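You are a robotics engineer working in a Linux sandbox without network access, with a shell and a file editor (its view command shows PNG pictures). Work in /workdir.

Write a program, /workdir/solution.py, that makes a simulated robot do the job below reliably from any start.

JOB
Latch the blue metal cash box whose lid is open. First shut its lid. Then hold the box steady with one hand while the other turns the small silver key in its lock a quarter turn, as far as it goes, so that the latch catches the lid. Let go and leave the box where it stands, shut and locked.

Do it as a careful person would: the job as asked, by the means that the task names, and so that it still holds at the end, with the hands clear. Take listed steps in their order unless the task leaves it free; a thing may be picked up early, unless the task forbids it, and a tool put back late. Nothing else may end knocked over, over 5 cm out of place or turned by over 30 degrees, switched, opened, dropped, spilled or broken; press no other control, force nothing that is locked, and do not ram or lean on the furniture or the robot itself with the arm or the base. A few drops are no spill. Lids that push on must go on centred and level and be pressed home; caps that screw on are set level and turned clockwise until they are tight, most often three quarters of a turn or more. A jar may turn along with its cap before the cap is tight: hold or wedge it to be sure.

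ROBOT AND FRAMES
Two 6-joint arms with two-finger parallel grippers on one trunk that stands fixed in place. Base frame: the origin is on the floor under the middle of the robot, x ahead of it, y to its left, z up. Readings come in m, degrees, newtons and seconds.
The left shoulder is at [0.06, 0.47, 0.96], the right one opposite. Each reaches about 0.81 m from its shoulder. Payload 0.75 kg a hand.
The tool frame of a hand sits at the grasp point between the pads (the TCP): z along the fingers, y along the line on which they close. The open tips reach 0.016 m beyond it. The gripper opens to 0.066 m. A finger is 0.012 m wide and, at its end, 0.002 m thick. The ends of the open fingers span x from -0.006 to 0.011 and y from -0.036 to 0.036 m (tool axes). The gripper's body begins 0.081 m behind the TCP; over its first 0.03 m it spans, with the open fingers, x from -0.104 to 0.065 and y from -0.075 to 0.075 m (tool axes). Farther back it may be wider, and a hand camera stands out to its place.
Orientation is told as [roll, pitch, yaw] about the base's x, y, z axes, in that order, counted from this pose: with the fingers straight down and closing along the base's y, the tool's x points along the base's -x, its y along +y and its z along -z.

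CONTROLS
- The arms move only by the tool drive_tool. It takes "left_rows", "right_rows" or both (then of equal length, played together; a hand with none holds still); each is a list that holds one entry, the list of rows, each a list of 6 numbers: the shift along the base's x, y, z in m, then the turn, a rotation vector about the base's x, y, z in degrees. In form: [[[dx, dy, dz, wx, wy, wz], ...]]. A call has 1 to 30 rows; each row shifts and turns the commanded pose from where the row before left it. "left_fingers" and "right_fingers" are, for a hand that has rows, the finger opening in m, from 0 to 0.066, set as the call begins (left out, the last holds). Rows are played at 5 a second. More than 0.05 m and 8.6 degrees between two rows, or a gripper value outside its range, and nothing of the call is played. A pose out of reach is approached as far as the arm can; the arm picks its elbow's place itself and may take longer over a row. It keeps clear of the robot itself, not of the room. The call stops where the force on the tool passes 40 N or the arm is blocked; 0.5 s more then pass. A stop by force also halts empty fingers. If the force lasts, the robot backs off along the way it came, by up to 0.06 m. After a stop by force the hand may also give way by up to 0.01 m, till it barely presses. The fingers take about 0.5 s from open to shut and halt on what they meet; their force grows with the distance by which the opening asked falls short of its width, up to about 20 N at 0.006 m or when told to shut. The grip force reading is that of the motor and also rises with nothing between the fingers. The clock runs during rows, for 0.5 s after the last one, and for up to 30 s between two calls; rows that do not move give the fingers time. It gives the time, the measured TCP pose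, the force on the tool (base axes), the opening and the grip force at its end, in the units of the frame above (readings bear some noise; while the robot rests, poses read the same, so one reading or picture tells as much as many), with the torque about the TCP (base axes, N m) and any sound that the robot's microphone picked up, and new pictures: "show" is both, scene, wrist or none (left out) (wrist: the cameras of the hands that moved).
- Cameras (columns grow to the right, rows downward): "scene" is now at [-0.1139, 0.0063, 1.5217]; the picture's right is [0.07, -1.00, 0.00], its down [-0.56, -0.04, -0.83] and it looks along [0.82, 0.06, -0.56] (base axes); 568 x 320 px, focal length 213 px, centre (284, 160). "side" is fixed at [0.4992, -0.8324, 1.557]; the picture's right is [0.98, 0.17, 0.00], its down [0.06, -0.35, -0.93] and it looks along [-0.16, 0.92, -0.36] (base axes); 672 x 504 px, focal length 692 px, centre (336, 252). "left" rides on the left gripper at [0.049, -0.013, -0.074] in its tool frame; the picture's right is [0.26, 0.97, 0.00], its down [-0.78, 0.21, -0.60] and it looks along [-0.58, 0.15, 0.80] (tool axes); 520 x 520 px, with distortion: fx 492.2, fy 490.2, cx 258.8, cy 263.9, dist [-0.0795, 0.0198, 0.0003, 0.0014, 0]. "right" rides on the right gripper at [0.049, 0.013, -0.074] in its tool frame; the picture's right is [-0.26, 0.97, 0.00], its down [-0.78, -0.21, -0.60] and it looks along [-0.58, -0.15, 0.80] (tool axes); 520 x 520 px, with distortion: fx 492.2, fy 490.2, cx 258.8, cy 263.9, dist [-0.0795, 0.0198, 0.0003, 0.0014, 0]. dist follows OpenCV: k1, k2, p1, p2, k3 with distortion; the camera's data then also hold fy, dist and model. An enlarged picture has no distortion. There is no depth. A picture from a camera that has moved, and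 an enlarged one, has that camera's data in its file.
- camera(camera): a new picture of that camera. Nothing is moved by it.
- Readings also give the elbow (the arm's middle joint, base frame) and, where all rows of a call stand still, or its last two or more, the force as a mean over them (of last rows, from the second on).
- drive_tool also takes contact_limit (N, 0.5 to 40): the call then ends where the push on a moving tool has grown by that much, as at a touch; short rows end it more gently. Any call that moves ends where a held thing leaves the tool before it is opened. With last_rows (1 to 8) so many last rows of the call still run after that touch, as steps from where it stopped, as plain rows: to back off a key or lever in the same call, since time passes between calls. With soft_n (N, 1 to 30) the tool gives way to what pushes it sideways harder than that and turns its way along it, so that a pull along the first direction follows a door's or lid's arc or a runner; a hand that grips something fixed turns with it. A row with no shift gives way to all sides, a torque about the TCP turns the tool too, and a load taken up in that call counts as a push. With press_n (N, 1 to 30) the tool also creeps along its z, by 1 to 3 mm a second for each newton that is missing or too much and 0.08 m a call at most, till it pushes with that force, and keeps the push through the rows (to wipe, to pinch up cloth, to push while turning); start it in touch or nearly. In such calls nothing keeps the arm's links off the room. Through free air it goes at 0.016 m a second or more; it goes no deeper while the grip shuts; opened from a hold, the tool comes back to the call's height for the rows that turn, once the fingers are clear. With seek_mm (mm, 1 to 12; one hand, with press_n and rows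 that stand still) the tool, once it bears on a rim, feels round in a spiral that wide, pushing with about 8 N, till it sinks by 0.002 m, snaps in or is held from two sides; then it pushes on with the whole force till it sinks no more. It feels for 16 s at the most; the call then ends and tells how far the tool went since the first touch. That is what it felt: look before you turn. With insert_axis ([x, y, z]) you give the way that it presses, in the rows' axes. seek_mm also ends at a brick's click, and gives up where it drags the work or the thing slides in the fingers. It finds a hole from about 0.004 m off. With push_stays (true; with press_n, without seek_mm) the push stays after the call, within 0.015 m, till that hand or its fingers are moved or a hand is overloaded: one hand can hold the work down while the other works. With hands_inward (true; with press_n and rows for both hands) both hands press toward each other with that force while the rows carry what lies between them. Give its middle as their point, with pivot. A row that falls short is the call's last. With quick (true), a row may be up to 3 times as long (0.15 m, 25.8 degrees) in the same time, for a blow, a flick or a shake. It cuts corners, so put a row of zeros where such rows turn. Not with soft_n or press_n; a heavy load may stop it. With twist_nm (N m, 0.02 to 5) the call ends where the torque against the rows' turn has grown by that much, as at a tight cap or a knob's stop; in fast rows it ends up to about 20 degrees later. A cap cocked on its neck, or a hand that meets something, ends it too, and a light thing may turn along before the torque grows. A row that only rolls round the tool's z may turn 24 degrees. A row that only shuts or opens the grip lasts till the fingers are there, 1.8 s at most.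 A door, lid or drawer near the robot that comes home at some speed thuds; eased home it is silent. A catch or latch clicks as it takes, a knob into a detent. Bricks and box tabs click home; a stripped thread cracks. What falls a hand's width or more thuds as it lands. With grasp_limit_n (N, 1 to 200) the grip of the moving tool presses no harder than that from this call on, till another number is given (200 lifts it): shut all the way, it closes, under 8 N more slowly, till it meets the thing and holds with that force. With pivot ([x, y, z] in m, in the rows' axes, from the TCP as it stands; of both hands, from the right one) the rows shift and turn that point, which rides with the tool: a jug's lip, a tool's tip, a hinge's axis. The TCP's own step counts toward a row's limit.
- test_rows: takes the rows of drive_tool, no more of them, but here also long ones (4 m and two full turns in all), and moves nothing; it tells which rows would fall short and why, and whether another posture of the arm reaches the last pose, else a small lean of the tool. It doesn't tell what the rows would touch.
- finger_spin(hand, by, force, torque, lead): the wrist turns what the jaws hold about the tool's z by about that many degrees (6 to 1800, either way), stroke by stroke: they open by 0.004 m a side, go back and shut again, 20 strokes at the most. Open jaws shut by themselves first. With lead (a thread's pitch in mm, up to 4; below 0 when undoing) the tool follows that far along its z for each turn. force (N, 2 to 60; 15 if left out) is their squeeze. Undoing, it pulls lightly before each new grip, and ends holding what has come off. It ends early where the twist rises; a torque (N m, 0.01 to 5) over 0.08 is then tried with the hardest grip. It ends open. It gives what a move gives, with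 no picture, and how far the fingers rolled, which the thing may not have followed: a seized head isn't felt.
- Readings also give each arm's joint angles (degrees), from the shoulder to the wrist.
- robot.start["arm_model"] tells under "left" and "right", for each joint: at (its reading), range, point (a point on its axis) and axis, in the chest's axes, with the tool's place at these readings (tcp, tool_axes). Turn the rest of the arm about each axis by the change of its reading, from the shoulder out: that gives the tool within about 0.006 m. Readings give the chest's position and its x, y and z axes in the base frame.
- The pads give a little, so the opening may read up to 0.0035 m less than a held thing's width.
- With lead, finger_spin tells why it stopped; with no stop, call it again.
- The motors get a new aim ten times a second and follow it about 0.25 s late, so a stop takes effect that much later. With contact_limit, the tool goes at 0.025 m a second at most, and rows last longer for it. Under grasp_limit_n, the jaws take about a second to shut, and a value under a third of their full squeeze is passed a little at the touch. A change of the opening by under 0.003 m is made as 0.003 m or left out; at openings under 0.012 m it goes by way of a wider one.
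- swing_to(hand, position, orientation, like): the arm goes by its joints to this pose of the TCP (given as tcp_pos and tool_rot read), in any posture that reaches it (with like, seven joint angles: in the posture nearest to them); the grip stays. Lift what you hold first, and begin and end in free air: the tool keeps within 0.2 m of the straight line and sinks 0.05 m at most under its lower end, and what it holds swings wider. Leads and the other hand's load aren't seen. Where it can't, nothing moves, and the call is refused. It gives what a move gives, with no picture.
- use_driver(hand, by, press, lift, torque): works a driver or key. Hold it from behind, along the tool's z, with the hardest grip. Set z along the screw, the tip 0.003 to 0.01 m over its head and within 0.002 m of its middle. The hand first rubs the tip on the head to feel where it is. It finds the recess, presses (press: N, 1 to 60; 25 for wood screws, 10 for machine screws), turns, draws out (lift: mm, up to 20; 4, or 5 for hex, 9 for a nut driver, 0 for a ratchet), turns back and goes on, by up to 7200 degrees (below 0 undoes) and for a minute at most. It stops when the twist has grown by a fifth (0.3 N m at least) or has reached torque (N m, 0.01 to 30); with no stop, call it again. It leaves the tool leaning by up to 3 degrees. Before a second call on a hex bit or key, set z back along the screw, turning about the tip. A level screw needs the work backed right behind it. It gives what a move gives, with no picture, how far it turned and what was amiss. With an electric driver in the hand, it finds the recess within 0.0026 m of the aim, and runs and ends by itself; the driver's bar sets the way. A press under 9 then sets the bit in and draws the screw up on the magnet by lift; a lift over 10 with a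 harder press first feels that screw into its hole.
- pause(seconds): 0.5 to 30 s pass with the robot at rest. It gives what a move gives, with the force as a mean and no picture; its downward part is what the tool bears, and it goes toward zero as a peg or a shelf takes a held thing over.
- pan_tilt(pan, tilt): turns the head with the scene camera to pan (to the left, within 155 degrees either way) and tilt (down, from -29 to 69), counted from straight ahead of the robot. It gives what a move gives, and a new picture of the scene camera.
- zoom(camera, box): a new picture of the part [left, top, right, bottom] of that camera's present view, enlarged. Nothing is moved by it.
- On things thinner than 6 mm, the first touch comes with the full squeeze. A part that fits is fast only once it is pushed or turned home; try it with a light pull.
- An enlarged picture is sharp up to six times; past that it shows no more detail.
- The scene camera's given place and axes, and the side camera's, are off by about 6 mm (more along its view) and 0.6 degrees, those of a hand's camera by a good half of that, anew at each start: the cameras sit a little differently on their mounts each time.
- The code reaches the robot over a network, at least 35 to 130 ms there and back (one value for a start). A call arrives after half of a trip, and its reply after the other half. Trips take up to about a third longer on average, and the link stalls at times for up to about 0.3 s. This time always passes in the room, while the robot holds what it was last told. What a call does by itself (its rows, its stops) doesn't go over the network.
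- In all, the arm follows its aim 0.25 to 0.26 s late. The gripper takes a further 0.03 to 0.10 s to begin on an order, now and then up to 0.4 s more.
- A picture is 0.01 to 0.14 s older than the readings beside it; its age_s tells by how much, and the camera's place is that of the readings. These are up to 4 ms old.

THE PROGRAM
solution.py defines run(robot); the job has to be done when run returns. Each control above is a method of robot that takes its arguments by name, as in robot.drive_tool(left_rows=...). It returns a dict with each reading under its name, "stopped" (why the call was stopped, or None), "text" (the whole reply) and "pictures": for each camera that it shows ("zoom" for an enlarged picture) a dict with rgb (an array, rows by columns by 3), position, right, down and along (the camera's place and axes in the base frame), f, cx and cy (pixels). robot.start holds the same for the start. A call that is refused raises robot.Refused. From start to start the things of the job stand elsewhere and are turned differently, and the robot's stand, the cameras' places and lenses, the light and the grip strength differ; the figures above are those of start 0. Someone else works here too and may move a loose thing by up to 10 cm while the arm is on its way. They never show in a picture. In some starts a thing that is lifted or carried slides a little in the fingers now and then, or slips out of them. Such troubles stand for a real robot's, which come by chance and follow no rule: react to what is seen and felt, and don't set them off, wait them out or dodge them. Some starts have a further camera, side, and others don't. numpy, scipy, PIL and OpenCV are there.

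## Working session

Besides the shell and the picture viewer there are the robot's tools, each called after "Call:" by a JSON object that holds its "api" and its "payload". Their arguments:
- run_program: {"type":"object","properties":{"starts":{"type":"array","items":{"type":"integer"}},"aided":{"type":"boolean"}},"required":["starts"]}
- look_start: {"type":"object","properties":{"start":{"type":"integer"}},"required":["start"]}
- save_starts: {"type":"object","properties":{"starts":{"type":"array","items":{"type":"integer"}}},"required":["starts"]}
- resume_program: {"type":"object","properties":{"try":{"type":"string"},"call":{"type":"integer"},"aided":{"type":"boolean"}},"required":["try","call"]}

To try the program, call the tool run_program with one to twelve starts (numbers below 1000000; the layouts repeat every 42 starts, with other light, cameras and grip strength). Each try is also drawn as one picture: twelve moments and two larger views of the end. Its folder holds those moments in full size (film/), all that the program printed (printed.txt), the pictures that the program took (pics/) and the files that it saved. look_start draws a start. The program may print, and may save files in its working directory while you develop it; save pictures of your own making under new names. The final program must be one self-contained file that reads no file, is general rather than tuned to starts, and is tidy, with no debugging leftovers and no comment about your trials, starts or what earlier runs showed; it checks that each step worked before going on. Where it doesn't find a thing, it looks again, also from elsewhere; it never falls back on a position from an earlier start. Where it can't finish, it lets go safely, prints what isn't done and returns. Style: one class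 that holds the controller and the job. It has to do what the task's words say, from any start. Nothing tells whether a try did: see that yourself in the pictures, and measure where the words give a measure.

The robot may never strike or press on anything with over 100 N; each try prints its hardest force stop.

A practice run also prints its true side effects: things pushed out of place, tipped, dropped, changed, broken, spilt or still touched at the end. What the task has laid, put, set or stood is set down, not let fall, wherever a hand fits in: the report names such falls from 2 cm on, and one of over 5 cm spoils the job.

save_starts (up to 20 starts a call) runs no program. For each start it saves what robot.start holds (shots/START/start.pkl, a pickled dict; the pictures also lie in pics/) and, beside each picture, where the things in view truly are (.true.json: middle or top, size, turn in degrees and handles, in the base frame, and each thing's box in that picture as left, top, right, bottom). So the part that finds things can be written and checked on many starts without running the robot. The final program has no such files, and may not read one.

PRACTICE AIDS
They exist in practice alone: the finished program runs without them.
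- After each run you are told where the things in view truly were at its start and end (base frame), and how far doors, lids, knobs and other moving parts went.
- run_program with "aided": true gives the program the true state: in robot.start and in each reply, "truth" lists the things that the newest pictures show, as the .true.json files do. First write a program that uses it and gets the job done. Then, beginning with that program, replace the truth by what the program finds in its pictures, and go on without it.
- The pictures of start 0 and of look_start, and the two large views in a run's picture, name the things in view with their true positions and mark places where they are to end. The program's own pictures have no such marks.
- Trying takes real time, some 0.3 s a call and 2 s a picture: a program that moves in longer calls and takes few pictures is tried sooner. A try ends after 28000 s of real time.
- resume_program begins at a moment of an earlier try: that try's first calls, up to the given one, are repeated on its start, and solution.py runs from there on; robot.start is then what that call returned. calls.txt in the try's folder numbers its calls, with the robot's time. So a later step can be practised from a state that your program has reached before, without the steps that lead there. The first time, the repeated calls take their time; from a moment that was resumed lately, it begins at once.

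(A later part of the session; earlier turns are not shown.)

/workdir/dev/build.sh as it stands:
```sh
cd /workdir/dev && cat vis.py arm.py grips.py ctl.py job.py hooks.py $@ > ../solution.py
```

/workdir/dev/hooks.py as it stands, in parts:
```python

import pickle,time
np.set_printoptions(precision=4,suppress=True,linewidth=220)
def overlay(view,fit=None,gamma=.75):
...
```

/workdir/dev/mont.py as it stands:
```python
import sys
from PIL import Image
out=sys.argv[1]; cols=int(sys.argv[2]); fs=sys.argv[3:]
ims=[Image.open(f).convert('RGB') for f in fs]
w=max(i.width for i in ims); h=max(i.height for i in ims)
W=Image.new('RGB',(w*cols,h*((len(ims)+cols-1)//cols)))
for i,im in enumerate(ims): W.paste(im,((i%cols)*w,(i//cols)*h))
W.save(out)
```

Call:
{"api": "run_program", "payload": {"starts": [6,19,31,5,26,27], "aided": true}}

```text
start 6: the program ran to its end; ended at 98 s after 83 calls; force stops 0; side effects: none; picture: runs/015_start6/film.png
truly, at the start (base frame, m): cash box lid middle [0.594, -0.147, 1.092], turned to 105.0 degrees (shut 0.0, open 105.0); cash box middle [0.515, -0.065, 0.994], turned -135.0 degrees; cash box key middle [0.458, -0.003, 0.994], turned to 90.0 degrees (shut 0.0, open 90.0); pen button middle [0.433, -0.661, 1.088], slid to -0.0 (shut 0.0, open 0.007); pen button middle [0.459, -0.645, 1.088], slid to -0.0 (shut 0.0, open 0.007); pen button middle [0.417, -0.677, 1.088], slid to -0.0 (shut 0.0, open 0.007); pen button middle [0.476, -0.631, 1.088], slid to -0.0 (shut 0.0, open 0.007); pen button middle [0.399, -0.688, 1.088], slid to -0.0 (shut 0.0, open 0.007); pen button middle [0.485, -0.623, 1.088], slid to -0.0 (shut 0.0, open 0.007); pocket clip middle [0.47, -0.624, 1.055], turned to -0.0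 degrees (shut 0.0, open 7.0); pen button middle [0.505, -0.604, 1.088], slid to -0.0 (shut 0.0, open 0.007); pocket clip middle [0.48, -0.625, 1.054], turned to -0.0 degrees (shut 0.0, open 7.0); pen button middle [0.387, -0.706, 1.088], slid to -0.0 (shut 0.0, open 0.007); pen button middle [0.496, -0.634, 1.088], slid to -0.0 (shut 0.0, open 0.007); pen button middle [0.489, -0.646, 1.088], slid to -0.0 (shut 0.0, open 0.007); pen button middle [0.433, -0.692, 1.088], slid to -0.0 (shut 0.0, open 0.007)
truly, at the end (base frame, m): cash box lid middle [0.513, -0.065, 1.037], turned to -0.0 degrees (shut 0.0, open 105.0); cash box middle [0.516, -0.065, 0.994], turned -135.0 degrees; cash box key middle [0.457, -0.005, 1.0], turned to 0.0 degrees (shut 0.0, open 90.0); pen button middle [0.433, -0.661, 1.088], slid to -0.0 (shut 0.0, open 0.007); pen button middle [0.417, -0.677, 1.088], slid to -0.0 (shut 0.0, open 0.007); pen button middle [0.399, -0.688, 1.088], slid to -0.0 (shut 0.0, open 0.007); pen button middle [0.505, -0.604, 1.088], slid to -0.0 (shut 0.0, open 0.007); pen button middle [0.387, -0.706, 1.088], slid to -0.0 (shut 0.0, open 0.007); pen button middle [0.433, -0.692, 1.088], slid to -0.0 (shut 0.0, open 0.007); gel pen middle [0.435, -0.659, 1.013], turned -47.0 degrees; pen button middle [0.517, -0.623, 1.088], slid to -0.0 (shut 0.0, open 0.007); pen button middle [0.375, -0.723, 1.088], slid to -0.0 (shut 0.0, open 0.007); gel pen middle [0.42, -0.672, 1.013], turned -138.0 degrees; pocket clip middle [0.515, -0.613, 1.055], turned to -0.0 degrees (shut 0.0, open 7.0); gel pen middle [0.505, -0.601, 1.013], turned 91.0 degrees; gel pen middle [0.403, -0.686, 1.013], turned -136.0 degrees
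truly, parts that move: cash box lid turns from 0 (shut) to 105 (open) degrees: 105 at the start, -0 to 105 on the way, -0 at the end; cash box key turns from 0 (shut) to 90 (open) degrees: 90 at the start, -0 to 90 on the way, 0 at the end; pen button slides from 0 (shut) to 7 (open) mm: -0 at the start, -0 to -0 on the way, -0 at the end; pocket clip turns from 0 (shut) to 7 (open) degrees: -0 at the start, -0 to -0 on the way, -0 at the end; pocket clip turns from 0 (shut) to 7 (open) degrees: -0 at the start, -0 to -0 on the way, -0 at the end; pocket clip turns from 0 (shut) to 7 (open) degrees: -0 at the start, -0 to -0 on the way, -0 at the end; pocket clip turns from 0 (shut) to 7 (open) degrees: -0 at the start, -0 to -0 on the way, -0 at the end; hang flap turns from 0 (shut) to 150 (open) degrees: -1.8 at the start, -1.8 to -1.8 on the way, -1.8 at the end
-0.23, 0.16, 0.17] w 0.0 q [ 36.  14.  84.  26.  43. -38.]
   48 look left 0.81 245 chi 1 change [ 4.1  2.8  1.5 -0.1  0.1 -0.3] sd [0.7 1.1 0.7] lid 0.5 key 0.0 {'lid': -0.0, 'box': [0.515, -0.065, 0.994, -135.0], 'key': 90.0}
settle(2) left n 50 t 59.4 inbox [-150.8    2.5  -15.8] ('err', [0.8, -0.1, 0.7, -0.0, -0.1, 0.1]) F [-7.2, 13.9, 2.6] M [0.14, 0.13, -0.08] w 0.0659 q [ 56.  14. 119.  18. -38.  76.]
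   51 look left 0.9 286 chi 6 change [-5.2  1.5  3.  -0.5 -0.2 -0.1] sd [0.7 0.7 0.4] lid -0.1 key 0.0 {'lid': -0.0, 'box': [0.515, -0.065, 0.994, -135.0], 'key': 90.0}
settle(1) left n 52 t 60.9 inbox [-151.2    1.1  -18.5] ('err', [-0.5, -0.8, -2.0, 0.2, -0.1, -0.1]) F [-9.4, 11.5, 0.9] M [-0.29, -0.24, 0.12] w 0.0659 q [ 55.  15. 118.  18. -37.  76.]
   53 look left 0.78 255 chi 7 change [-3.5  1.7  2.6 -0.1 -0.  -0. ] sd [0.7 0.6 0.4] lid -0.4 key 0.0 {'lid': -0.0, 'box': [0.515, -0.065, 0.994, -135.0], 'key': 90.0}
   KEY -3.0 90.0
settle(2) left n 56 t 65.3 inbox [-123.3    2.3  -20.4] ('err', [0.5, -0.1, -0.0, -0.1, 0.1, 0.1]) F [-7.1, 8.1, 3.5] M [0.24, 0.33, -0.07] w 0.03 q [ 54.  20. 111.  17. -35.  76.]
   57 look left 0.87 269 chi 1 change [-2.1 -1.1  0.7 -0.2 -0.3 -0.1] sd [0.5 0.3 0.2] lid -0.0 key 0.0 {'lid': -0.0, 'box': [0.515, -0.065, 0.994, -135.0], 'key': 90.0}
settle(2) left n 59 t 68.6 inbox [-101.4    2.4  -24.7] ('err', [0.7, -0.2, -1.3, 0.4, 0.2, -0.2]) F [-10.5, 12.0, 1.2] M [-0.31, -0.26, 0.14] w 0.03 q [ 53.  23. 106.  16. -32.  76.]
   turn 19.4 w 0.0037 M [-0.52, -0.37, 0.09] 70.4
   turn 39.4 w 0.0033 M [-0.23, -0.01, -0.05] 50.2
   turn 59.7 w 0.0033 M [-0.48, -0.28, 0.08] 30.1
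   turn 79.8 w 0.0033 M [-0.39, -0.28, 0.07] 10.1
   turn 83.9 w 0.0033 M [-0.27, -0.3, -0.01] 6.0
   turn 87.5 w 0.0033 M [0.28, 0.45, -0.1] 2.4
   turn 90.7 w 0.0033 M [-0.54, -0.14, 0.06] -0.0
   turn 93.9 w 0.0041 M [-0.01, 0.68, -0.16] -0.0
   70 look left 0.97 308 chi 6 change [-1.3  0.8 -0.7  1.2  1.2  0.5] sd [0.5 0.4 0.2] lid -0.9 key 90.0 {'lid': -0.0, 'box': [0.516, -0.065, 0.994, -135.0], 'key': 0.0}
   KEY 90.0 0.0
   73 look left 0.89 257 chi 30 change [-2.3  4.   1.5  1.7  1.5 -0.1] sd [1.  1.  0.6] lid -1.0 key 90.0 {'lid': -0.0, 'box': [0.516, -0.065, 0.994, -135.0], 'key': 0.0}
   KEY 90.0 0.0
   82 place 0.96 171 [ 0.5359 -0.0692  1.0058] yaw -45.1 lid 0.4 {'lid': -0.0, 'box': [0.516, -0.065, 0.994, -135.0], 'key': 0.0}
The cash box is shut and locked.
END 82 97.6 {'lid': -0.0, 'box': [0.516, -0.065, 0.994, -135.0], 'key': 0.0}

start 19: the program ran to its end; ended at 111 s after 95 calls; force stops 0; side effects: none; picture: runs/015_start19/film.png
truly, at the start (base frame, m): cash box lid middle [0.691, -0.121, 1.092], turned to 105.0 degrees (shut 0.0, open 105.0); cash box middle [0.612, -0.039, 0.994], turned -135.0 degrees; cash box key middle [0.555, 0.023, 0.994], turned to 90.0 degrees (shut 0.0, open 90.0); pen button middle [0.47, -0.688, 1.088], slid to -0.0 (shut 0.0, open 0.007); pen button middle [0.503, -0.661, 1.088], slid to -0.0 (shut 0.0, open 0.007); pen button middle [0.488, -0.677, 1.088], slid to -0.0 (shut 0.0, open 0.007); pen button middle [0.457, -0.706, 1.088], slid to -0.0 (shut 0.0, open 0.007); pen button middle [0.53, -0.645, 1.088], slid to -0.0 (shut 0.0, open 0.007); pen button middle [0.445, -0.723, 1.088], slid to -0.0 (shut 0.0, open 0.007); pen button middle [0.546, -0.631, 1.088], slid to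 -0.0 (shut 0.0, open 0.007); pocket clip middle [0.541, -0.624, 1.055], turned to -0.0 degrees (shut 0.0, open 7.0); pen button middle [0.556, -0.623, 1.088], slid to -0.0 (shut 0.0, open 0.007); gel pen middle [0.474, -0.686, 1.013], turned -136.0 degrees; pocket clip middle [0.533, -0.65, 1.054], turned to -0.0 degrees (shut 0.0, open 7.0); pocket clip middle [0.551, -0.625, 1.054], turned to -0.0 degrees (shut 0.0, open 7.0); pen button middle [0.54, -0.658, 1.088], slid to -0.0 (shut 0.0, open 0.007)
truly, at the end (base frame, m): cash box lid middle [0.61, -0.038, 1.037], turned to -0.0 degrees (shut 0.0, open 105.0); cash box middle [0.613, -0.039, 0.994], turned -135.0 degrees; cash box key middle [0.554, 0.022, 1.0], turned to 0.0 degrees (shut 0.0, open 90.0); pen button middle [0.47, -0.688, 1.088], slid to -0.0 (shut 0.0, open 0.007); pen button middle [0.503, -0.661, 1.088], slid to -0.0 (shut 0.0, open 0.007); pen button middle [0.488, -0.677, 1.088], slid to -0.0 (shut 0.0, open 0.007); pen button middle [0.457, -0.706, 1.088], slid to -0.0 (shut 0.0, open 0.007); pen button middle [0.53, -0.645, 1.088], slid to -0.0 (shut 0.0, open 0.007); pen button middle [0.445, -0.723, 1.088], slid to -0.0 (shut 0.0, open 0.007); pen button middle [0.546, -0.631, 1.088], slid to -0.0 (shut 0.0, open 0.007); pocket clip middle [0.541, -0.624, 1.055], turned to -0.0 degrees (shut 0.0, open 7.0); pen button middle [0.556, -0.623, 1.088], slid to -0.0 (shut 0.0, open 0.007); gel pen middle [0.474, -0.686, 1.013], turned -136.0 degrees; pen button middle [0.54, -0.658, 1.088], slid to -0.0 (shut 0.0, open 0.007); gel pen middle [0.491, -0.672, 1.013], turned -138.0 degrees; gel pen middle [0.506, -0.659, 1.013], turned -47.0 degrees
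truly, parts that move: cash box lid turns from 0 (shut) to 105 (open) degrees: 105 at the start, -0 to 105 on the way, -0 at the end; cash box key turns from 0 (shut) to 90 (open) degrees: 90 at the start, -0 to 90 on the way, 0 at the end; pen button slides from 0 (shut) to 7 (open) mm: -0 at the start, -0 to -0 on the way, -0 at the end; pocket clip turns from 0 (shut) to 7 (open) degrees: -0 at the start, -0 to -0 on the way, -0 at the end; pocket clip turns from 0 (shut) to 7 (open) degrees: -0 at the start, -0 to -0 on the way, -0 at the end; pocket clip turns from 0 (shut) to 7 (open) degrees: -0 at the start, -0 to -0 on the way, -0 at the end; pocket clip turns from 0 (shut) to 7 (open) degrees: -0 at the start, -0 to -0 on the way, -0 at the end; pocket clip turns from 0 (shut) to 7 (open) degrees: -0 at the start, -0 to -0 on the way, -0 at the end
 [ -9.3 -58.5  42.8] ('err', [-0.1, 1.5, -1.8, 0.0, 0.1, -0.0]) F [12.6, 7.8, 5.8] M [-0.08, 0.22, 0.15] w 0.0 q [ 31.  31.  61.  36.  46. 133.]
press right n 56 t 63.6 inbox [ -8.  -58.1  35.8]  F [16.9, 10.2, 11.9] M [-0.1, 0.14, 0.19] w 0.0 q [ 31.  30.  64.  39.  42. 130.]
press right n 57 t 65.8 inbox [ -7.6 -57.9  35.8]  F [14.8, 8.1, 13.8] M [-0.09, 0.1, 0.17] w 0.0 q [ 31.  30.  65.  40.  41. 129.]
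   58 look left 0.89 285 chi 4 change [-5.9 -5.2 -4.8  0.9  1.5 -0.9] sd [0.6 1.  0.6] lid 0.7 key 0.0 {'lid': -0.0, 'box': [0.613, -0.039, 0.994, -135.0], 'key': 90.0}
settle(2) left n 60 t 68.4 inbox [-150.4    2.2  -18. ] ('err', [0.9, -0.6, -1.5, 0.1, -0.1, 0.1]) F [-11.6, 8.0, 3.5] M [0.2, 0.28, 0.06] w 0.066 q [ 42.  22. 106.  -5. -34.  95.]
   61 look left 0.89 283 chi 1 change [ 1.4 -2.6 -1.1  0.2 -0.1  0.3] sd [0.5 0.6 0.3] lid 0.3 key 0.0 {'lid': -0.0, 'box': [0.613, -0.039, 0.994, -135.0], 'key': 90.0}
   KEY -5.0 90.0
settle(4) left n 66 t 74.3 inbox [-122.9    1.7  -21.7] ('err', [0.3, -0.8, -1.3, 0.0, -0.1, -0.1]) F [10.9, -9.3, -1.8] M [0.31, 0.24, -0.01] w 0.0299 q [ 42.  26. 100.  -7. -32.  97.]
   67 look left 0.91 289 chi 0 change [ 0.3 -0.8  0.1 -0.   0.1  0.2] sd [0.5 0.4 0.2] lid 0.3 key 0.0 {'lid': -0.0, 'box': [0.613, -0.039, 0.994, -135.0], 'key': 90.0}
settle(3) left n 70 t 78.6 inbox [-100.6    1.9  -23.5] ('err', [0.8, -1.0, -0.0, -0.0, -0.1, 0.2]) F [-3.5, 5.0, -0.2] M [0.31, 0.26, -0.02] w 0.0299 q [ 42.  30.  94.  -6. -29.  97.]
   turn 19.1 w 0.0039 M [-0.35, -0.17, 0.11] 71.3
   turn 40.0 w 0.0036 M [-0.33, -0.37, -0.28] 50.5
   turn 59.7 w 0.0034 M [-0.18, -0.12, -0.12] 30.5
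   turn 79.6 w 0.0034 M [0.01, 0.17, 0.08] 10.6
   turn 83.5 w 0.0034 M [-0.28, -0.12, 0.02] 6.6
   turn 87.9 w 0.0034 M [-0.27, -0.25, -0.14] 2.3
   turn 90.6 w 0.0031 M [-0.48, -0.18, -0.07] -0.0
   turn 93.9 w 0.0039 M [-0.58, 0.18, 0.11] -0.0
   81 look left 0.94 298 chi 12 change [-0.8  0.6 -1.4  1.9  1.8  0.8] sd [0.6 0.4 0.3] lid -0.9 key 90.0 {'lid': -0.0, 'box': [0.613, -0.039, 0.994, -135.0], 'key': 0.0}
   KEY 90.0 0.0
   84 look left 0.76 158 chi 1 change [-0.5  1.1  1.1 -0.1 -0.   0.1] sd [1.  0.8 0.6] lid -0.9 key 90.0 {'lid': -0.0, 'box': [0.613, -0.039, 0.994, -135.0], 'key': 0.0}
   KEY 90.0 0.0
   94 place 0.91 175 [ 0.6334 -0.0471  0.9998] yaw -44.4 lid -0.3 {'lid': -0.0, 'box': [0.613, -0.039, 0.994, -135.0], 'key': 0.0}
The cash box is shut and locked.
END 94 109.8 {'lid': -0.0, 'box': [0.613, -0.039, 0.994, -135.0], 'key': 0.0}

start 31: the program ran to its end; ended at 105 s after 91 calls; force stops 0; side effects: none; picture: runs/015_start31/film.png
truly, at the start (base frame, m): cash box lid middle [0.725, -0.158, 1.092], turned to 105.0 degrees (shut 0.0, open 105.0); cash box middle [0.645, -0.076, 0.994], turned -135.0 degrees; cash box key middle [0.588, -0.014, 0.994], turned to 90.0 degrees (shut 0.0, open 90.0); pen button middle [0.541, -0.688, 1.088], slid to -0.0 (shut 0.0, open 0.007); pocket clip middle [0.538, -0.682, 1.054], turned to -0.0 degrees (shut 0.0, open 7.0); pen button middle [0.528, -0.706, 1.088], slid to -0.0 (shut 0.0, open 0.007); pen button middle [0.559, -0.677, 1.088], slid to -0.0 (shut 0.0, open 0.007); pen button middle [0.516, -0.723, 1.088], slid to -0.0 (shut 0.0, open 0.007); pocket clip middle [0.555, -0.67, 1.055], turned to -0.0 degrees (shut 0.0, open 7.0); pen button middle [0.574,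 -0.661, 1.088], slid to -0.0 (shut 0.0, open 0.007); pocket clip middle [0.57, -0.665, 1.054], turned to -0.0 degrees (shut 0.0, open 7.0); pen button middle [0.601, -0.645, 1.088], slid to -0.0 (shut 0.0, open 0.007); gel pen middle [0.544, -0.686, 1.013], turned -136.0 degrees; gel pen middle [0.53, -0.703, 1.013], turned -78.0 degrees; gel pen middle [0.515, -0.717, 1.014], turned -123.0 degrees; pen button middle [0.55, -0.719, 1.088], slid to -0.0 (shut 0.0, open 0.007)
truly, at the end (base frame, m): cash box lid middle [0.643, -0.076, 1.037], turned to -0.0 degrees (shut 0.0, open 105.0); cash box middle [0.646, -0.076, 0.994], turned -135.0 degrees; cash box key middle [0.588, -0.015, 1.0], turned to 0.0 degrees (shut 0.0, open 90.0); pen button middle [0.541, -0.688, 1.088], slid to -0.0 (shut 0.0, open 0.007); pen button middle [0.528, -0.706, 1.088], slid to -0.0 (shut 0.0, open 0.007); pen button middle [0.559, -0.677, 1.088], slid to -0.0 (shut 0.0, open 0.007); pocket clip middle [0.555, -0.67, 1.055], turned to -0.0 degrees (shut 0.0, open 7.0); pen button middle [0.516, -0.723, 1.088], slid to -0.0 (shut 0.0, open 0.007); pen button middle [0.574, -0.661, 1.088], slid to -0.0 (shut 0.0, open 0.007); pocket clip middle [0.57, -0.665, 1.054], turned to -0.0 degrees (shut 0.0, open 7.0); pen button middle [0.601, -0.645, 1.088], slid to -0.0 (shut 0.0, open 0.007); gel pen middle [0.544, -0.686, 1.013], turned -136.0 degrees; gel pen middle [0.53, -0.703, 1.013], turned -78.0 degrees; gel pen middle [0.515, -0.717, 1.014], turned -123.0 degrees; gel pen middle [0.561, -0.672, 1.013], turned -138.0 degrees; pen button middle [0.55, -0.719, 1.088], slid to -0.0 (shut 0.0, open 0.007)
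truly, parts that move: cash box lid turns from 0 (shut) to 105 (open) degrees: 105 at the start, -0 to 105 on the way, -0 at the end; cash box key turns from 0 (shut) to 90 (open) degrees: 90 at the start, -0 to 90 on the way, 0 at the end; pen button slides from 0 (shut) to 7 (open) mm: -0 at the start, -0 to -0 on the way, -0 at the end; pocket clip turns from 0 (shut) to 7 (open) degrees: -0 at the start, -0 to -0 on the way, -0 at the end; pocket clip turns from 0 (shut) to 7 (open) degrees: -0 at the start, -0 to -0 on the way, -0 at the end; pocket clip turns from 0 (shut) to 7 (open) degrees: -0 at the start, -0 to -0 on the way, -0 at the end; pocket clip turns from 0 (shut) to 7 (open) degrees: -0 at the start, -0 to -0 on the way, -0 at the end; pocket clip turns from 0 (shut) to 7 (open) degrees: -0 at the start, -0 to -0 on the way, -0 at the end
 inbox [-11.8 -55.8  50.3] ('err', [-0.1, -0.5, -0.9, -0.2, 0.4, -0.1]) F [-2.5, -0.3, -8.7] M [0.08, -0.32, -0.14] w 0.0 q [ 29.  28.  64.  25.  37. -26.]
press right n 57 t 62.5 inbox [-12.  -56.   39.1]  F [20.9, 11.7, 6.4] M [-0.26, 0.19, 0.14] w 0.0 q [ 29.  28.  67.  28.  33. -30.]
press right n 58 t 64.7 inbox [-12.7 -57.5  38.8]  F [16.1, 9.9, 12.2] M [-0.16, 0.09, 0.14] w 0.0 q [ 29.  27.  70.  31.  29. -34.]
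   59 look left 0.8 234 chi 3 change [ 5.8  7.2 -2.9 -0.1 -0.5  0.6] sd [0.6 1.1 0.6] lid 0.4 key 0.0 {'lid': -0.0, 'box': [0.646, -0.076, 0.994, -135.0], 'key': 90.0}
settle(2) left n 61 t 67.5 inbox [-150.9    2.5  -16.3] ('err', [0.8, -0.0, 0.2, -0.4, -0.1, 0.2]) F [-6.1, 7.3, -0.9] M [0.29, 0.27, -0.01] w 0.066 q [ 42.  31.  92.  -8. -27.  98.]
   62 look left 0.92 277 chi 1 change [-0.2 -1.  -1.6  0.  -0.1 -0. ] sd [0.6 0.7 0.4] lid 0.1 key 0.0 {'lid': -0.0, 'box': [0.646, -0.076, 0.994, -135.0], 'key': 90.0}
   KEY 0.0 90.0
settle(2) left n 65 t 71.6 inbox [-123.5    0.9  -21.4] ('err', [-0.6, -0.9, -1.0, 0.1, 0.3, -0.3]) F [-13.0, 13.0, 0.3] M [-0.09, -0.15, -0.05] w 0.03 q [ 42.  35.  84. -10. -22. 100.]
   66 look left 0.9 258 chi 1 change [ 0.4 -1.2 -0.1 -0.3 -0.3 -0. ] sd [0.5 0.4 0.2] lid 0.2 key 0.0 {'lid': -0.0, 'box': [0.646, -0.076, 0.994, -135.0], 'key': 90.0}
settle(1) left n 67 t 73.8 inbox [-100.6    1.   -24.5] ('err', [0.2, -1.7, -1.0, 0.1, -0.0, -0.1]) F [-16.7, 15.4, 1.6] M [-0.25, -0.16, 0.03] w 0.03 q [ 43.  39.  77. -10. -19. 100.]
   turn 19.2 w 0.0038 M [-0.05, 0.2, 0.12] 71.4
   turn 39.4 w 0.0036 M [-0.57, -0.31, -0.05] 51.1
   turn 59.8 w 0.0034 M [-0.38, -0.35, -0.2] 30.4
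   turn 79.3 w 0.0032 M [-0.44, -0.16, 0.0] 11.0
   turn 83.5 w 0.0032 M [-0.05, 0.22, 0.11] 6.8
   turn 87.7 w 0.0032 M [-0.09, 0.14, 0.1] 2.7
   turn 90.9 w 0.0032 M [0.12, 0.44, 0.05] -0.0
   turn 94.3 w 0.004 M [0.09, 0.54, 0.04] -0.0
   78 look left 0.93 280 chi 17 change [-1.   1.3 -1.   2.3  2.3  0.5] sd [0.6 0.5 0.3] lid -1.0 key 90.0 {'lid': -0.0, 'box': [0.646, -0.076, 0.994, -135.0], 'key': 0.0}
   KEY 90.0 0.0
   81 look left 0.78 153 chi 2 change [-0.9  1.6  0.9 -0.1 -0.   0.2] sd [1.1 1.  0.6] lid -1.0 key 90.0 {'lid': -0.0, 'box': [0.646, -0.076, 0.994, -135.0], 'key': 0.0}
   KEY 90.0 0.0
   90 place 0.93 166 [ 0.6605 -0.0883  1.0069] yaw -45.3 lid -0.0 {'lid': -0.0, 'box': [0.646, -0.076, 0.994, -135.0], 'key': 0.0}
The cash box is shut and locked.
END 90 104.1 {'lid': -0.0, 'box': [0.646, -0.076, 0.994, -135.0], 'key': 0.0}

start 5: the program ran to its end; ended at 102 s after 86 calls; force stops 0; side effects: none; picture: runs/015_start5/film.png
truly, at the start (base frame, m): cash box lid middle [0.663, -0.151, 1.092], turned to 105.0 degrees (shut 0.0, open 105.0); cash box middle [0.549, -0.15, 0.994], turned -90.0 degrees; cash box key middle [0.465, -0.146, 0.994], turned to 90.0 degrees (shut 0.0, open 90.0); sponge middle [0.35, 0.63, 0.936]; stock card middle [0.59, 0.48, 0.92], turned -90.0 degrees; rubber stamp middle [0.59, 0.61, 0.959], turned -90.0 degrees; pen test card middle [0.59, 0.31, 0.92], turned -87.0 degrees
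truly, at the end (base frame, m): cash box lid middle [0.547, -0.148, 1.037], turned to -0.0 degrees (shut 0.0, open 105.0); cash box middle [0.55, -0.146, 0.994], turned -90.0 degrees; cash box key middle [0.466, -0.144, 1.0], turned to 0.0 degrees (shut 0.0, open 90.0); stock card middle [0.59, 0.48, 0.92], turned -90.0 degrees; rubber stamp middle [0.59, 0.61, 0.959], turned -90.0 degrees; pen test card middle [0.59, 0.31, 0.92], turned -87.0 degrees
truly, parts that move: cash box lid turns from 0 (shut) to 105 (open) degrees: 105 at the start, -0 to 105 on the way, -0 at the end; cash box key turns from 0 (shut) to 90 (open) degrees: 90 at the start, -0 to 90 on the way, 0 at the end; hang flap turns from 0 (shut) to 150 (open) degrees: -1.8 at the start, -1.8 to -1.8 on the way, -1.8 at the end; hang flap turns from 0 (shut) to 150 (open) degrees: -1.8 at the start, -1.8 to -1.8 on the way, -1.8 at the end; hang flap turns from 0 (shut) to 150 (open) degrees: 1.5 at the start, 1.5 to 1.5 on the way, 1.5 at the end
3, -20.3, 2.5] M [0.31, 0.18, -0.36] w 0.0 q [ 42.  39.  53.  50.  40. 124.]
press left n 50 t 57.0 inbox [-47.4  89.1  32.7]  F [20.2, -16.8, 6.3] M [0.15, 0.21, -0.36] w 0.0 q [ 42.  38.  58.  55.  36. 118.]
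press left n 51 t 59.2 inbox [-48.2  89.7  32.2]  F [17.1, -14.0, 12.3] M [0.05, 0.17, -0.41] w 0.0 q [ 42.  37.  60.  60.  34. 113.]
   52 look right 0.95 226 chi 0 change [ 1.2  2.1 -0.  -0.3 -0.1 -0.2] sd [1.1 0.7 0.6] lid -0.0 key 0.0 {'lid': -0.0, 'box': [0.548, -0.148, 0.994, -90.0], 'key': 90.0}
settle(1) right n 53 t 61.2 inbox [-151.5    3.9  -15.4] ('err', [-0.0, 1.9, 1.1, 0.4, -0.2, 0.2]) F [0.7, 3.8, 6.1] M [-0.02, -0.07, -0.21] w 0.066 q [  65.   16.  118.   78.  -64. -137.]
   54 look right 0.95 293 chi 2 change [ 1.2 -0.4 -2.4  0.4 -0.4  0.2] sd [0.7 0.4 0.4] lid -0.3 key 0.0 {'lid': -0.0, 'box': [0.548, -0.148, 0.994, -90.0], 'key': 90.0}
   KEY -1.0 90.0
settle(1) right n 56 t 64.4 inbox [-124.     1.6  -21.5] ('err', [-0.3, -0.4, -1.1, -0.1, 0.0, 0.1]) F [-8.9, -11.3, 1.5] M [0.06, -0.23, -0.35] w 0.03 q [  61.   17.  115.   76.  -61. -139.]
   57 look right 0.87 220 chi 0 change [ 0.3 -0.6 -0.2 -0.  -0.2  0.1] sd [0.6 0.3 0.2] lid -0.3 key 0.0 {'lid': -0.0, 'box': [0.548, -0.148, 0.994, -90.0], 'key': 90.0}
settle(1) right n 58 t 66.5 inbox [-102.7    2.1  -23.7] ('err', [-0.8, 0.1, -0.2, -0.2, -0.2, 0.2]) F [-9.4, -11.2, 2.2] M [0.05, -0.2, -0.4] w 0.03 q [  58.   19.  112.   75.  -59. -139.]
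   turn 19.6 w 0.004 M [-0.04, -0.4, -0.25] 70.6
   turn 39.8 w 0.0035 M [-0.12, -0.36, -0.11] 50.4
   turn 59.5 w 0.0032 M [-0.16, -0.43, -0.21] 30.7
   turn 79.8 w 0.0032 M [-0.12, -0.24, -0.01] 10.6
   turn 83.7 w 0.0032 M [-0.08, -0.03, 0.22] 6.7
   turn 87.8 w 0.0032 M [-0.13, -0.44, -0.39] 2.6
   turn 90.6 w 0.003 M [-0.41, -0.52, -0.25] -0.0
   turn 94.5 w 0.0037 M [-0.57, -0.3, -0.35] -0.0
   turn 98.2 w 0.0045 M [-0.59, -0.29, -0.21] -0.0
   70 look right 0.88 255 chi 1 change [-1.1 -0.  -0.6 -0.2  0.1  0.1] sd [0.7 0.3 0.2] lid -0.6 key 90.0 {'lid': -0.0, 'box': [0.55, -0.146, 0.994, -90.0], 'key': 0.0}
   KEY 90.0 0.0
   73 look right 0.91 223 chi 7 change [-2.2  0.1  0.9  0.   0.9  0. ] sd [1.1 0.5 0.4] lid -0.5 key 90.0 {'lid': -0.0, 'box': [0.55, -0.146, 0.994, -90.0], 'key': 0.0}
   KEY 90.0 0.0
   86 place 0.94 189 [ 0.5487 -0.1423  1.0134] yaw 0.1 lid -0.3 {'lid': -0.0, 'box': [0.55, -0.146, 0.994, -90.0], 'key': 0.0}
The cash box is shut and locked.
END 86 101.4 {'lid': -0.0, 'box': [0.55, -0.146, 0.994, -90.0], 'key': 0.0}

start 26: the program ran to its end; ended at 95 s after 81 calls; force stops 0; side effects: none; picture: runs/015_start26/film.png
truly, at the start (base frame, m): cash box lid middle [0.674, -0.11, 1.092], turned to 105.0 degrees (shut 0.0, open 105.0); cash box middle [0.56, -0.109, 0.994], turned -90.0 degrees; cash box key middle [0.476, -0.105, 0.994], turned to 90.0 degrees (shut 0.0, open 90.0); sponge middle [0.5, 0.78, 0.936]
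truly, at the end (base frame, m): cash box lid middle [0.559, -0.105, 1.037], turned to -0.0 degrees (shut 0.0, open 105.0); cash box middle [0.561, -0.104, 0.994], turned -90.0 degrees; cash box key middle [0.477, -0.102, 1.0], turned to 0.0 degrees (shut 0.0, open 90.0); sponge middle [0.5, 0.78, 0.936]
truly, parts that move: cash box lid turns from 0 (shut) to 105 (open) degrees: 105 at the start, -0 to 105 on the way, -0 at the end; cash box key turns from 0 (shut) to 90 (open) degrees: 90 at the start, -0 to 90 on the way, 0 at the end; pen button slides from 0 (shut) to 7 (open) mm: -0 at the start, -0 to -0 on the way, -0 at the end; hang flap turns from 0 (shut) to 150 (open) degrees: -1.8 at the start, -1.8 to -1.8 on the way, -1.8 at the end
10.9, -7.3, 4.4] M [0.2, 0.16, -0.31] w 0.0 q [ 39.  34.  62.  54.  39. 114.]
press left n 46 t 52.8 inbox [-44.7  87.3  32.9]  F [15.2, -10.7, 10.1] M [-0.02, 0.16, -0.34] w 0.0 q [ 39.  34.  65.  60.  37. 108.]
press left n 47 t 55.0 inbox [-44.5  86.9  32.6]  F [13.9, -9.9, 12.1] M [-0.04, 0.14, -0.36] w 0.0 q [ 39.  33.  66.  61.  36. 106.]
   48 look right 0.92 233 chi 0 change [ 0.9  1.7  0.5 -0.1 -0.2 -0.3] sd [1.  0.6 0.6] lid -0.0 key 0.0 {'lid': -0.0, 'box': [0.56, -0.105, 0.994, -90.0], 'key': 90.0}
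settle(1) right n 49 t 56.8 inbox [-151.7    2.2  -16.7] ('err', [-0.2, 0.2, -0.2, 0.2, -0.0, -0.2]) F [-0.2, 2.4, 5.6] M [0.0, -0.1, -0.38] w 0.066 q [  67.   22.  107. -102.   68.   38.]
   50 look right 0.93 296 chi 1 change [ 1.6 -0.3 -2.1  0.3 -0.2  0.2] sd [0.7 0.4 0.4] lid -0.2 key 0.0 {'lid': -0.0, 'box': [0.56, -0.105, 0.994, -90.0], 'key': 90.0}
   KEY 0.0 90.0
settle(1) right n 52 t 60.0 inbox [-124.8    2.3  -21.2] ('err', [-1.0, 0.3, -0.8, -0.2, 0.0, 0.3]) F [-7.3, -12.7, 2.6] M [-0.05, -0.31, -0.21] w 0.0299 q [  64.   24.  104. -104.   65.   37.]
   53 look right 0.9 257 chi 0 change [ 0.9 -0.7 -0.4 -0.1 -0.1 -0. ] sd [0.5 0.3 0.2] lid -0.2 key 0.0 {'lid': -0.0, 'box': [0.56, -0.105, 0.994, -90.0], 'key': 90.0}
settle(1) right n 54 t 62.2 inbox [-101.5    1.1  -24.5] ('err', [0.5, -0.9, -1.1, 0.1, 0.3, -0.1]) F [-9.3, -12.8, 2.9] M [0.01, -0.19, -0.31] w 0.0299 q [  61.   26.  102. -105.   63.   36.]
   turn 19.7 w 0.0037 M [-0.1, -0.21, 0.26] 70.6
   turn 40.1 w 0.0034 M [0.01, 0.0, -0.26] 49.9
   turn 59.6 w 0.0034 M [-0.15, -0.36, -0.11] 30.5
   turn 79.5 w 0.0031 M [-0.17, -0.32, -0.14] 10.6
   turn 83.8 w 0.0031 M [-0.06, 0.09, 0.04] 6.4
   turn 87.9 w 0.0031 M [-0.05, 0.21, -0.02] 2.3
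   turn 90.9 w 0.0031 M [-0.37, 0.11, -0.12] -0.0
   turn 94.0 w 0.0037 M [-0.59, -0.13, 0.06] -0.0
   turn 97.7 w 0.0044 M [-0.59, -0.03, 0.08] -0.0
   66 look right 0.86 276 chi 7 change [-2.   1.3 -0.1 -0.1  1.9  0.1] sd [0.8 0.2 0.2] lid -1.0 key 90.0 {'lid': -0.0, 'box': [0.561, -0.104, 0.994, -90.0], 'key': 0.0}
   KEY 89.0 0.0
   69 look right 0.69 156 chi 2 change [-2.1  0.3  1.3  0.3  0.1  0. ] sd [1.2 0.4 0.5] lid -0.8 key 89.0 {'lid': -0.0, 'box': [0.561, -0.104, 0.994, -90.0], 'key': 0.0}
   KEY 90.0 0.0
   81 place 0.92 185 [ 0.5753 -0.1002  1.015 ] yaw 0.7 lid -0.5 {'lid': -0.0, 'box': [0.561, -0.104, 0.994, -90.0], 'key': 0.0}
The cash box is shut and locked.
END 81 94.5 {'lid': -0.0, 'box': [0.561, -0.104, 0.994, -90.0], 'key': 0.0}

start 27: the program ran to its end; ended at 115 s after 92 calls; force stops 0; side effects: none; picture: runs/015_start27/film.png
truly, at the start (base frame, m): cash box lid middle [0.574, 0.158, 1.092], turned to 105.0 degrees (shut 0.0, open 105.0); cash box middle [0.46, 0.159, 0.994], turned -90.0 degrees; cash box key middle [0.376, 0.163, 0.994], turned to 90.0 degrees (shut 0.0, open 90.0); sponge middle [0.4, 0.78, 0.936]; pen test card middle [0.64, 0.46, 0.92], turned -87.0 degrees; paper ream middle [0.48, 0.159, 0.944], turned 0.0 degrees; stock card middle [0.64, 0.63, 0.92], turned -90.0 degrees
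truly, at the end (base frame, m): cash box lid middle [0.459, 0.156, 1.037], turned to -0.0 degrees (shut 0.0, open 105.0); cash box middle [0.461, 0.158, 0.994], turned -90.0 degrees; cash box key middle [0.377, 0.16, 1.0], turned to 0.0 degrees (shut 0.0, open 90.0); sponge middle [0.4, 0.78, 0.936]; pen test card middle [0.64, 0.46, 0.92], turned -87.0 degrees; paper ream middle [0.48, 0.159, 0.944], turned 0.0 degrees; stock card middle [0.64, 0.63, 0.92], turned -90.0 degrees
truly, parts that move: cash box lid turns from 0 (shut) to 105 (open) degrees: 105 at the start, -0 to 105 on the way, -0 at the end; cash box key turns from 0 (shut) to 90 (open) degrees: 90 at the start, -0 to 90 on the way, 0 at the end
 n 53 t 63.2 inbox [-16.8 -62.   31.2]  F [14.6, 16.8, 3.8] M [-0.2, 0.14, 0.31] w 0.0 q [ 50.  35.  62.  51.  29. 121.]
press right n 54 t 65.4 inbox [-17.5 -63.9  30.4]  F [10.9, 12.3, 9.9] M [-0.07, 0.12, 0.33] w 0.0 q [ 50.  34.  66.  58.  26. 113.]
press right n 55 t 67.6 inbox [-17.3 -64.5  30.1]  F [11.0, 11.1, 11.3] M [-0.03, 0.08, 0.36] w 0.0 q [ 50.  34.  66.  60.  25. 111.]
   56 look left 0.79 247 chi 6 change [-2.  -1.6  5.8 -0.1  0.9 -0.3] sd [1.  0.7 0.7] lid 0.2 key 0.0 {'lid': -0.0, 'box': [0.461, 0.158, 0.994, -90.0], 'key': 90.0}
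settle(1) left n 57 t 69.7 inbox [-152.4    3.4  -17.9] ('err', [-0.9, 1.4, -1.4, 0.1, 0.6, 0.1]) F [-1.8, 1.8, 4.2] M [0.0, -0.11, 0.27] w 0.066 q [ 81.   9. 128.  90. -80.  50.]
   58 look left 0.86 274 chi 0 change [ 0.3 -0.6 -1.6 -0.1 -0.1 -0. ] sd [0.7 0.4 0.4] lid 0.1 key 0.0 {'lid': -0.0, 'box': [0.461, 0.158, 0.994, -90.0], 'key': 90.0}
   KEY -1.0 90.0
settle(1) left n 60 t 73.0 inbox [-124.3    2.3  -20.7] ('err', [-0.5, 0.3, -0.4, -0.2, 0.4, -0.1]) F [-3.6, 8.0, 1.8] M [0.0, -0.13, 0.3] w 0.03 q [ 76.  10. 126.  86. -76.  51.]
   61 look left 0.89 277 chi 1 change [ 0.8 -0.3  0.6 -0.  -0.3 -0.1] sd [0.5 0.3 0.2] lid 0.1 key 0.0 {'lid': -0.0, 'box': [0.461, 0.158, 0.994, -90.0], 'key': 90.0}
settle(1) left n 62 t 75.4 inbox [-102.     1.5  -24. ] ('err', [-0.0, -0.5, -0.6, 0.4, 0.0, -0.3]) F [-5.0, 9.3, 3.0] M [0.04, -0.11, 0.33] w 0.03 q [ 72.  11. 125.  83. -74.  51.]
   turn 19.4 w 0.0038 M [-0.04, -0.42, 0.01] 70.2
   turn 39.5 w 0.0036 M [-0.05, -0.35, 0.13] 50.1
   turn 59.5 w 0.0032 M [-0.08, -0.27, -0.13] 30.1
   turn 79.4 w 0.0032 M [-0.08, -0.25, -0.03] 10.2
   turn 83.0 w 0.0032 M [-0.07, -0.03, 0.18] 6.6
   turn 87.4 w 0.0032 M [-0.03, -0.21, 0.09] 2.2
   turn 90.4 w 0.0032 M [-0.36, -0.28, 0.27] -0.0
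   turn 94.1 w 0.0038 M [-0.51, -0.24, 0.13] -0.0
   turn 97.7 w 0.0046 M [-0.56, -0.28, 0.19] -0.0
   74 look left 0.62 200 chi 1 change [-0.8  0.9 -2.5  0.  -0.4 -0.1] sd [0.7 0.1 0.4] lid -0.5 key 90.0 {'lid': -0.0, 'box': [0.461, 0.158, 0.994, -90.0], 'key': 0.0}
   KEY None 0.0
   77 look left 0.97 277 chi 14 change [-3.7  0.7  0.7 -0.   3.  -0.1] sd [1.4 0.4 0.5] lid -0.8 key 90.0 {'lid': -0.0, 'box': [0.461, 0.158, 0.994, -90.0], 'key': 0.0}
   KEY 90.0 0.0
   92 place 0.91 172 [0.4696 0.1655 1.0016] yaw -0.2 lid 0.1 {'lid': -0.0, 'box': [0.461, 0.158, 0.994, -90.0], 'key': 0.0}
The cash box is shut and locked.
END 92 114.0 {'lid': -0.0, 'box': [0.461, 0.158, 0.994, -90.0], 'key': 0.0}
```

```bash
cd /workdir/dev && python3 - <<'EOF'
s=open('hooks.py').read()
s=s.replace("import pickle,time\n","import pickle,time,builtins\ndef print(*a):\n    builtins.print(*a,file=open('log.txt','a'))\n    if a and str(a[0]).startswith(('Letting','Not done','The cash','END')): builtins.print(*a)\n")
open('hooks.py','w').write(s)
EOF
cat > summ.py <<'EOF'
import sys,re,os,glob
import numpy as np
for d in sys.argv[1:]:
    f=d+'/log.txt' if os.path.exists(d+'/log.txt') else d+'/printed.txt'
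    L=open(f).read().splitlines()
    looks=[(l.split()[0],float(l.split()[3]),int(l.split()[4]),float(l.split()[6])) for l in L if re.match(r'\s+\d+ look \w+ \d',l)]
    places=[float(l.split()[2]) for l in L if re.match(r'\s+\d+ place \d',l)]
    W=[np.array(l.split('[')[1].rstrip(']').split(),float) for l in L if 'WATCH [' in l]
    print(os.path.basename(d),'min place %.2f'%min(places),'watch max %.1fmm %.1fdeg'%(max(np.linalg.norm(w[:3]) for w in W),max(abs(w[5]) for w in W)),'none',sum('WATCH None' in l for l in L),
      'weak',[k for k in looks if k[1]<.72 or k[2]<110 or k[3]>20],'keys',[l.split()[1] for l in L if l.strip().startswith('KEY')],
      'maxF %.0f'%max(np.linalg.norm(eval(m)) for l in L for m in re.findall(r' F (\[[^]]*\])',l)))
    for l in L:
        if 'REFUSED' in l or 'Letting' in l or 'Not done' in l or 'no fit' in l or ('stopped:' in l and 'thud' not in l): print('    ',l[:170])
    n=[int(m) for l in L for m in re.findall(r'settle\((\d+)',l)]
    if max(n)>4: print('     settles',n)
EOF
python3 summ.py ../runs/015_*; grep -h "PLAN\|^arc\|thud" ../runs/015_start5/printed.txt ../runs/015_start27/printed.txt | cut -c1-200
```

```text
015_start19 min place 0.89 watch max 0.7mm 0.8deg none 0 weak [('31', 0.63, 79, 0.0)] keys ['-5.0', '90.0', '90.0'] maxF 25
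        REFUSED swing_to it found no way there; nothing moved {'hand': 'right', 'position': [0.5580888720775237, -0.2794883414722026, 1.0896117355038142], 'like': [4.828185950
     settles [1, 3, 6, 3, 1, 2, 4, 3]
015_start26 min place 0.85 watch max 5.8mm 0.6deg none 0 weak [('69', 0.69, 156, 2.0)] keys ['0.0', '89.0', '90.0'] maxF 30
015_start27 min place 0.91 watch max 1.7mm 0.1deg none 0 weak [('74', 0.62, 200, 1.0)] keys ['-1.0', 'None', '90.0'] maxF 23
     settles [2, 2, 1, 5, 1, 1, 1]
015_start31 min place 0.24 watch max 0.9mm 0.8deg none 1 weak [('24', 0.78, 80, 1.0)] keys ['0.0', '90.0', '90.0'] maxF 26
        REFUSED swing_to it found no way there; nothing moved {'hand': 'right', 'position': [0.5815442830106179, -0.3198841469402816, 1.0962505005240062], 'like': [-1.02857157
015_start5 min place 0.80 watch max 4.7mm 0.6deg none 0 weak [] keys ['-1.0', '90.0', '90.0'] maxF 36
015_start6 min place 0.91 watch max 0.8mm 0.8deg none 0 weak [('40', 0.78, 98, 1.0), ('73', 0.89, 257, 30.0)] keys ['-3.0', '90.0', '90.0'] maxF 19
        REFUSED swing_to it found no way there; nothing moved {'hand': 'right', 'position': [0.490123375020334, -0.309876347605363, 1.0929843436515287], 'like': [-2.7241812373
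PLAN right (-1, -45, 12) 11 [  4.  20.  71.  62.  47. 114.] [ 8. 15. 92. 63. 67.  0.]
arc right n 18 t 19.6 inbox [  65.9 -102.9  125.6] ('err', [1.3, -0.8, -3.5, -0.5, 0.1, -0.4]) F [-27.2, 1.1, -6.8] M [0.11, -0.06, -0.4] w 0.042 q [ 3. 35. 53. 79. 79. 75.]
arc right n 19 t 23.2 inbox [   4.9 -100.6   87.9] ('err', [2.9, -1.4, -15.3, -0.5, 1.4, 0.3]) F [28.6, 0.8, 3.2] M [0.18, 0.16, 0.36] w 0.0423 q [ 4. 32. 60. 70. 90. 45.]
arc right n 21 t 26.1 inbox [-24.7 -92.   75.7] ('err', [-0.1, -1.9, 0.0, -0.4, -0.2, 0.3]) F [24.9, 1.6, 2.4] M [0.16, 0.23, 0.39] w 0.0605 q [ 7. 24. 69. 60. 85. 25.]
arc right n 23 t 28.0 inbox [-38.2 -89.3  50.7] ('err', [-0.1, -1.0, -1.0, -0.7, -0.2, 0.1]) F [21.4, 2.0, 0.6] M [0.07, 0.22, 0.35] w 0.0605 q [ 8. 18. 82. 59. 76. 10.]
   call 26 drive_tool t 32.4 stopped: None {'heard': 'thud'}
PLAN right None 8 [  69.    9.  116.   84.  -67. -146.] [ 59.  19. 113.  74. -61. -28.]
PLAN left (1, (-0.042, 0.072), 75, 25, 180) 22 [ 42.  38.  47.  46.  44. 128.] [ 42.  38.  58.  56.  37. 115.]
PLAN left (1, -12, 12) 6 [ -7.  30.  63.  75.  89. 104.] [  7.   1. 113.  65.  66.  -7.]
arc left n 17 t 19.4 inbox [ 67.4 103.9 119.9] ('err', [3.8, -0.4, -8.5, 0.1, 1.0, 0.2]) F [18.1, -1.1, 1.2] M [0.2, -0.03, 0.24] w 0.042 q [ 1. 16. 84. 81. 79. 69.]
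arc left n 18 t 23.1 inbox [  0.6  99.9 104. ] ('err', [-1.4, 0.8, 0.7, 0.4, 0.2, -0.2]) F [15.9, 0.4, 0.7] M [-0.16, 0.13, -0.23] w 0.042 q [ 3.  8. 93. 72. 83. 40.]
arc left n 20 t 25.9 inbox [-22.4  91.7  67.1] ('err', [2.3, 1.7, -8.5, 0.7, 1.0, -0.2]) F [14.2, 0.8, 0.7] M [-0.16, 0.17, -0.25] w 0.0604 q [ 7.  5. 98. 62. 78. 24.]
arc left n 22 t 28.0 inbox [-39.3  89.6  50.6] ('err', [-1.2, 1.4, -1.1, 0.8, -0.2, -0.2]) F [14.9, 0.3, 0.2] M [0.09, 0.11, -0.28] w 0.0604 q [  9.  -0. 106.  61.  69.  11.]
   call 25 drive_tool t 32.5 stopped: None {'heard': 'thud'}
PLAN left None 10 [ 85.   2. 126.  94. -83.  40.] [ 73.  11. 125.  84. -74. -61.]
PLAN right (-1, (-0.012, 0.045), 75, 25, 180) 11 [ 50.  37.  51.  40.  37. 135.] [ 50.  38.  61.  52.  29. 120.]
```

```bash
cd /workdir && python3 dev/mont.py /tmp/m.png 3 runs/015_start27/fit_074.jpg runs/015_start27/fit_077.jpg runs/015_start26/fit_069.jpg runs/015_start6/fit_073.jpg runs/015_start19/fit_084.jpg runs/015_start6/fit_053.jpg
```

```text
(no output)
```

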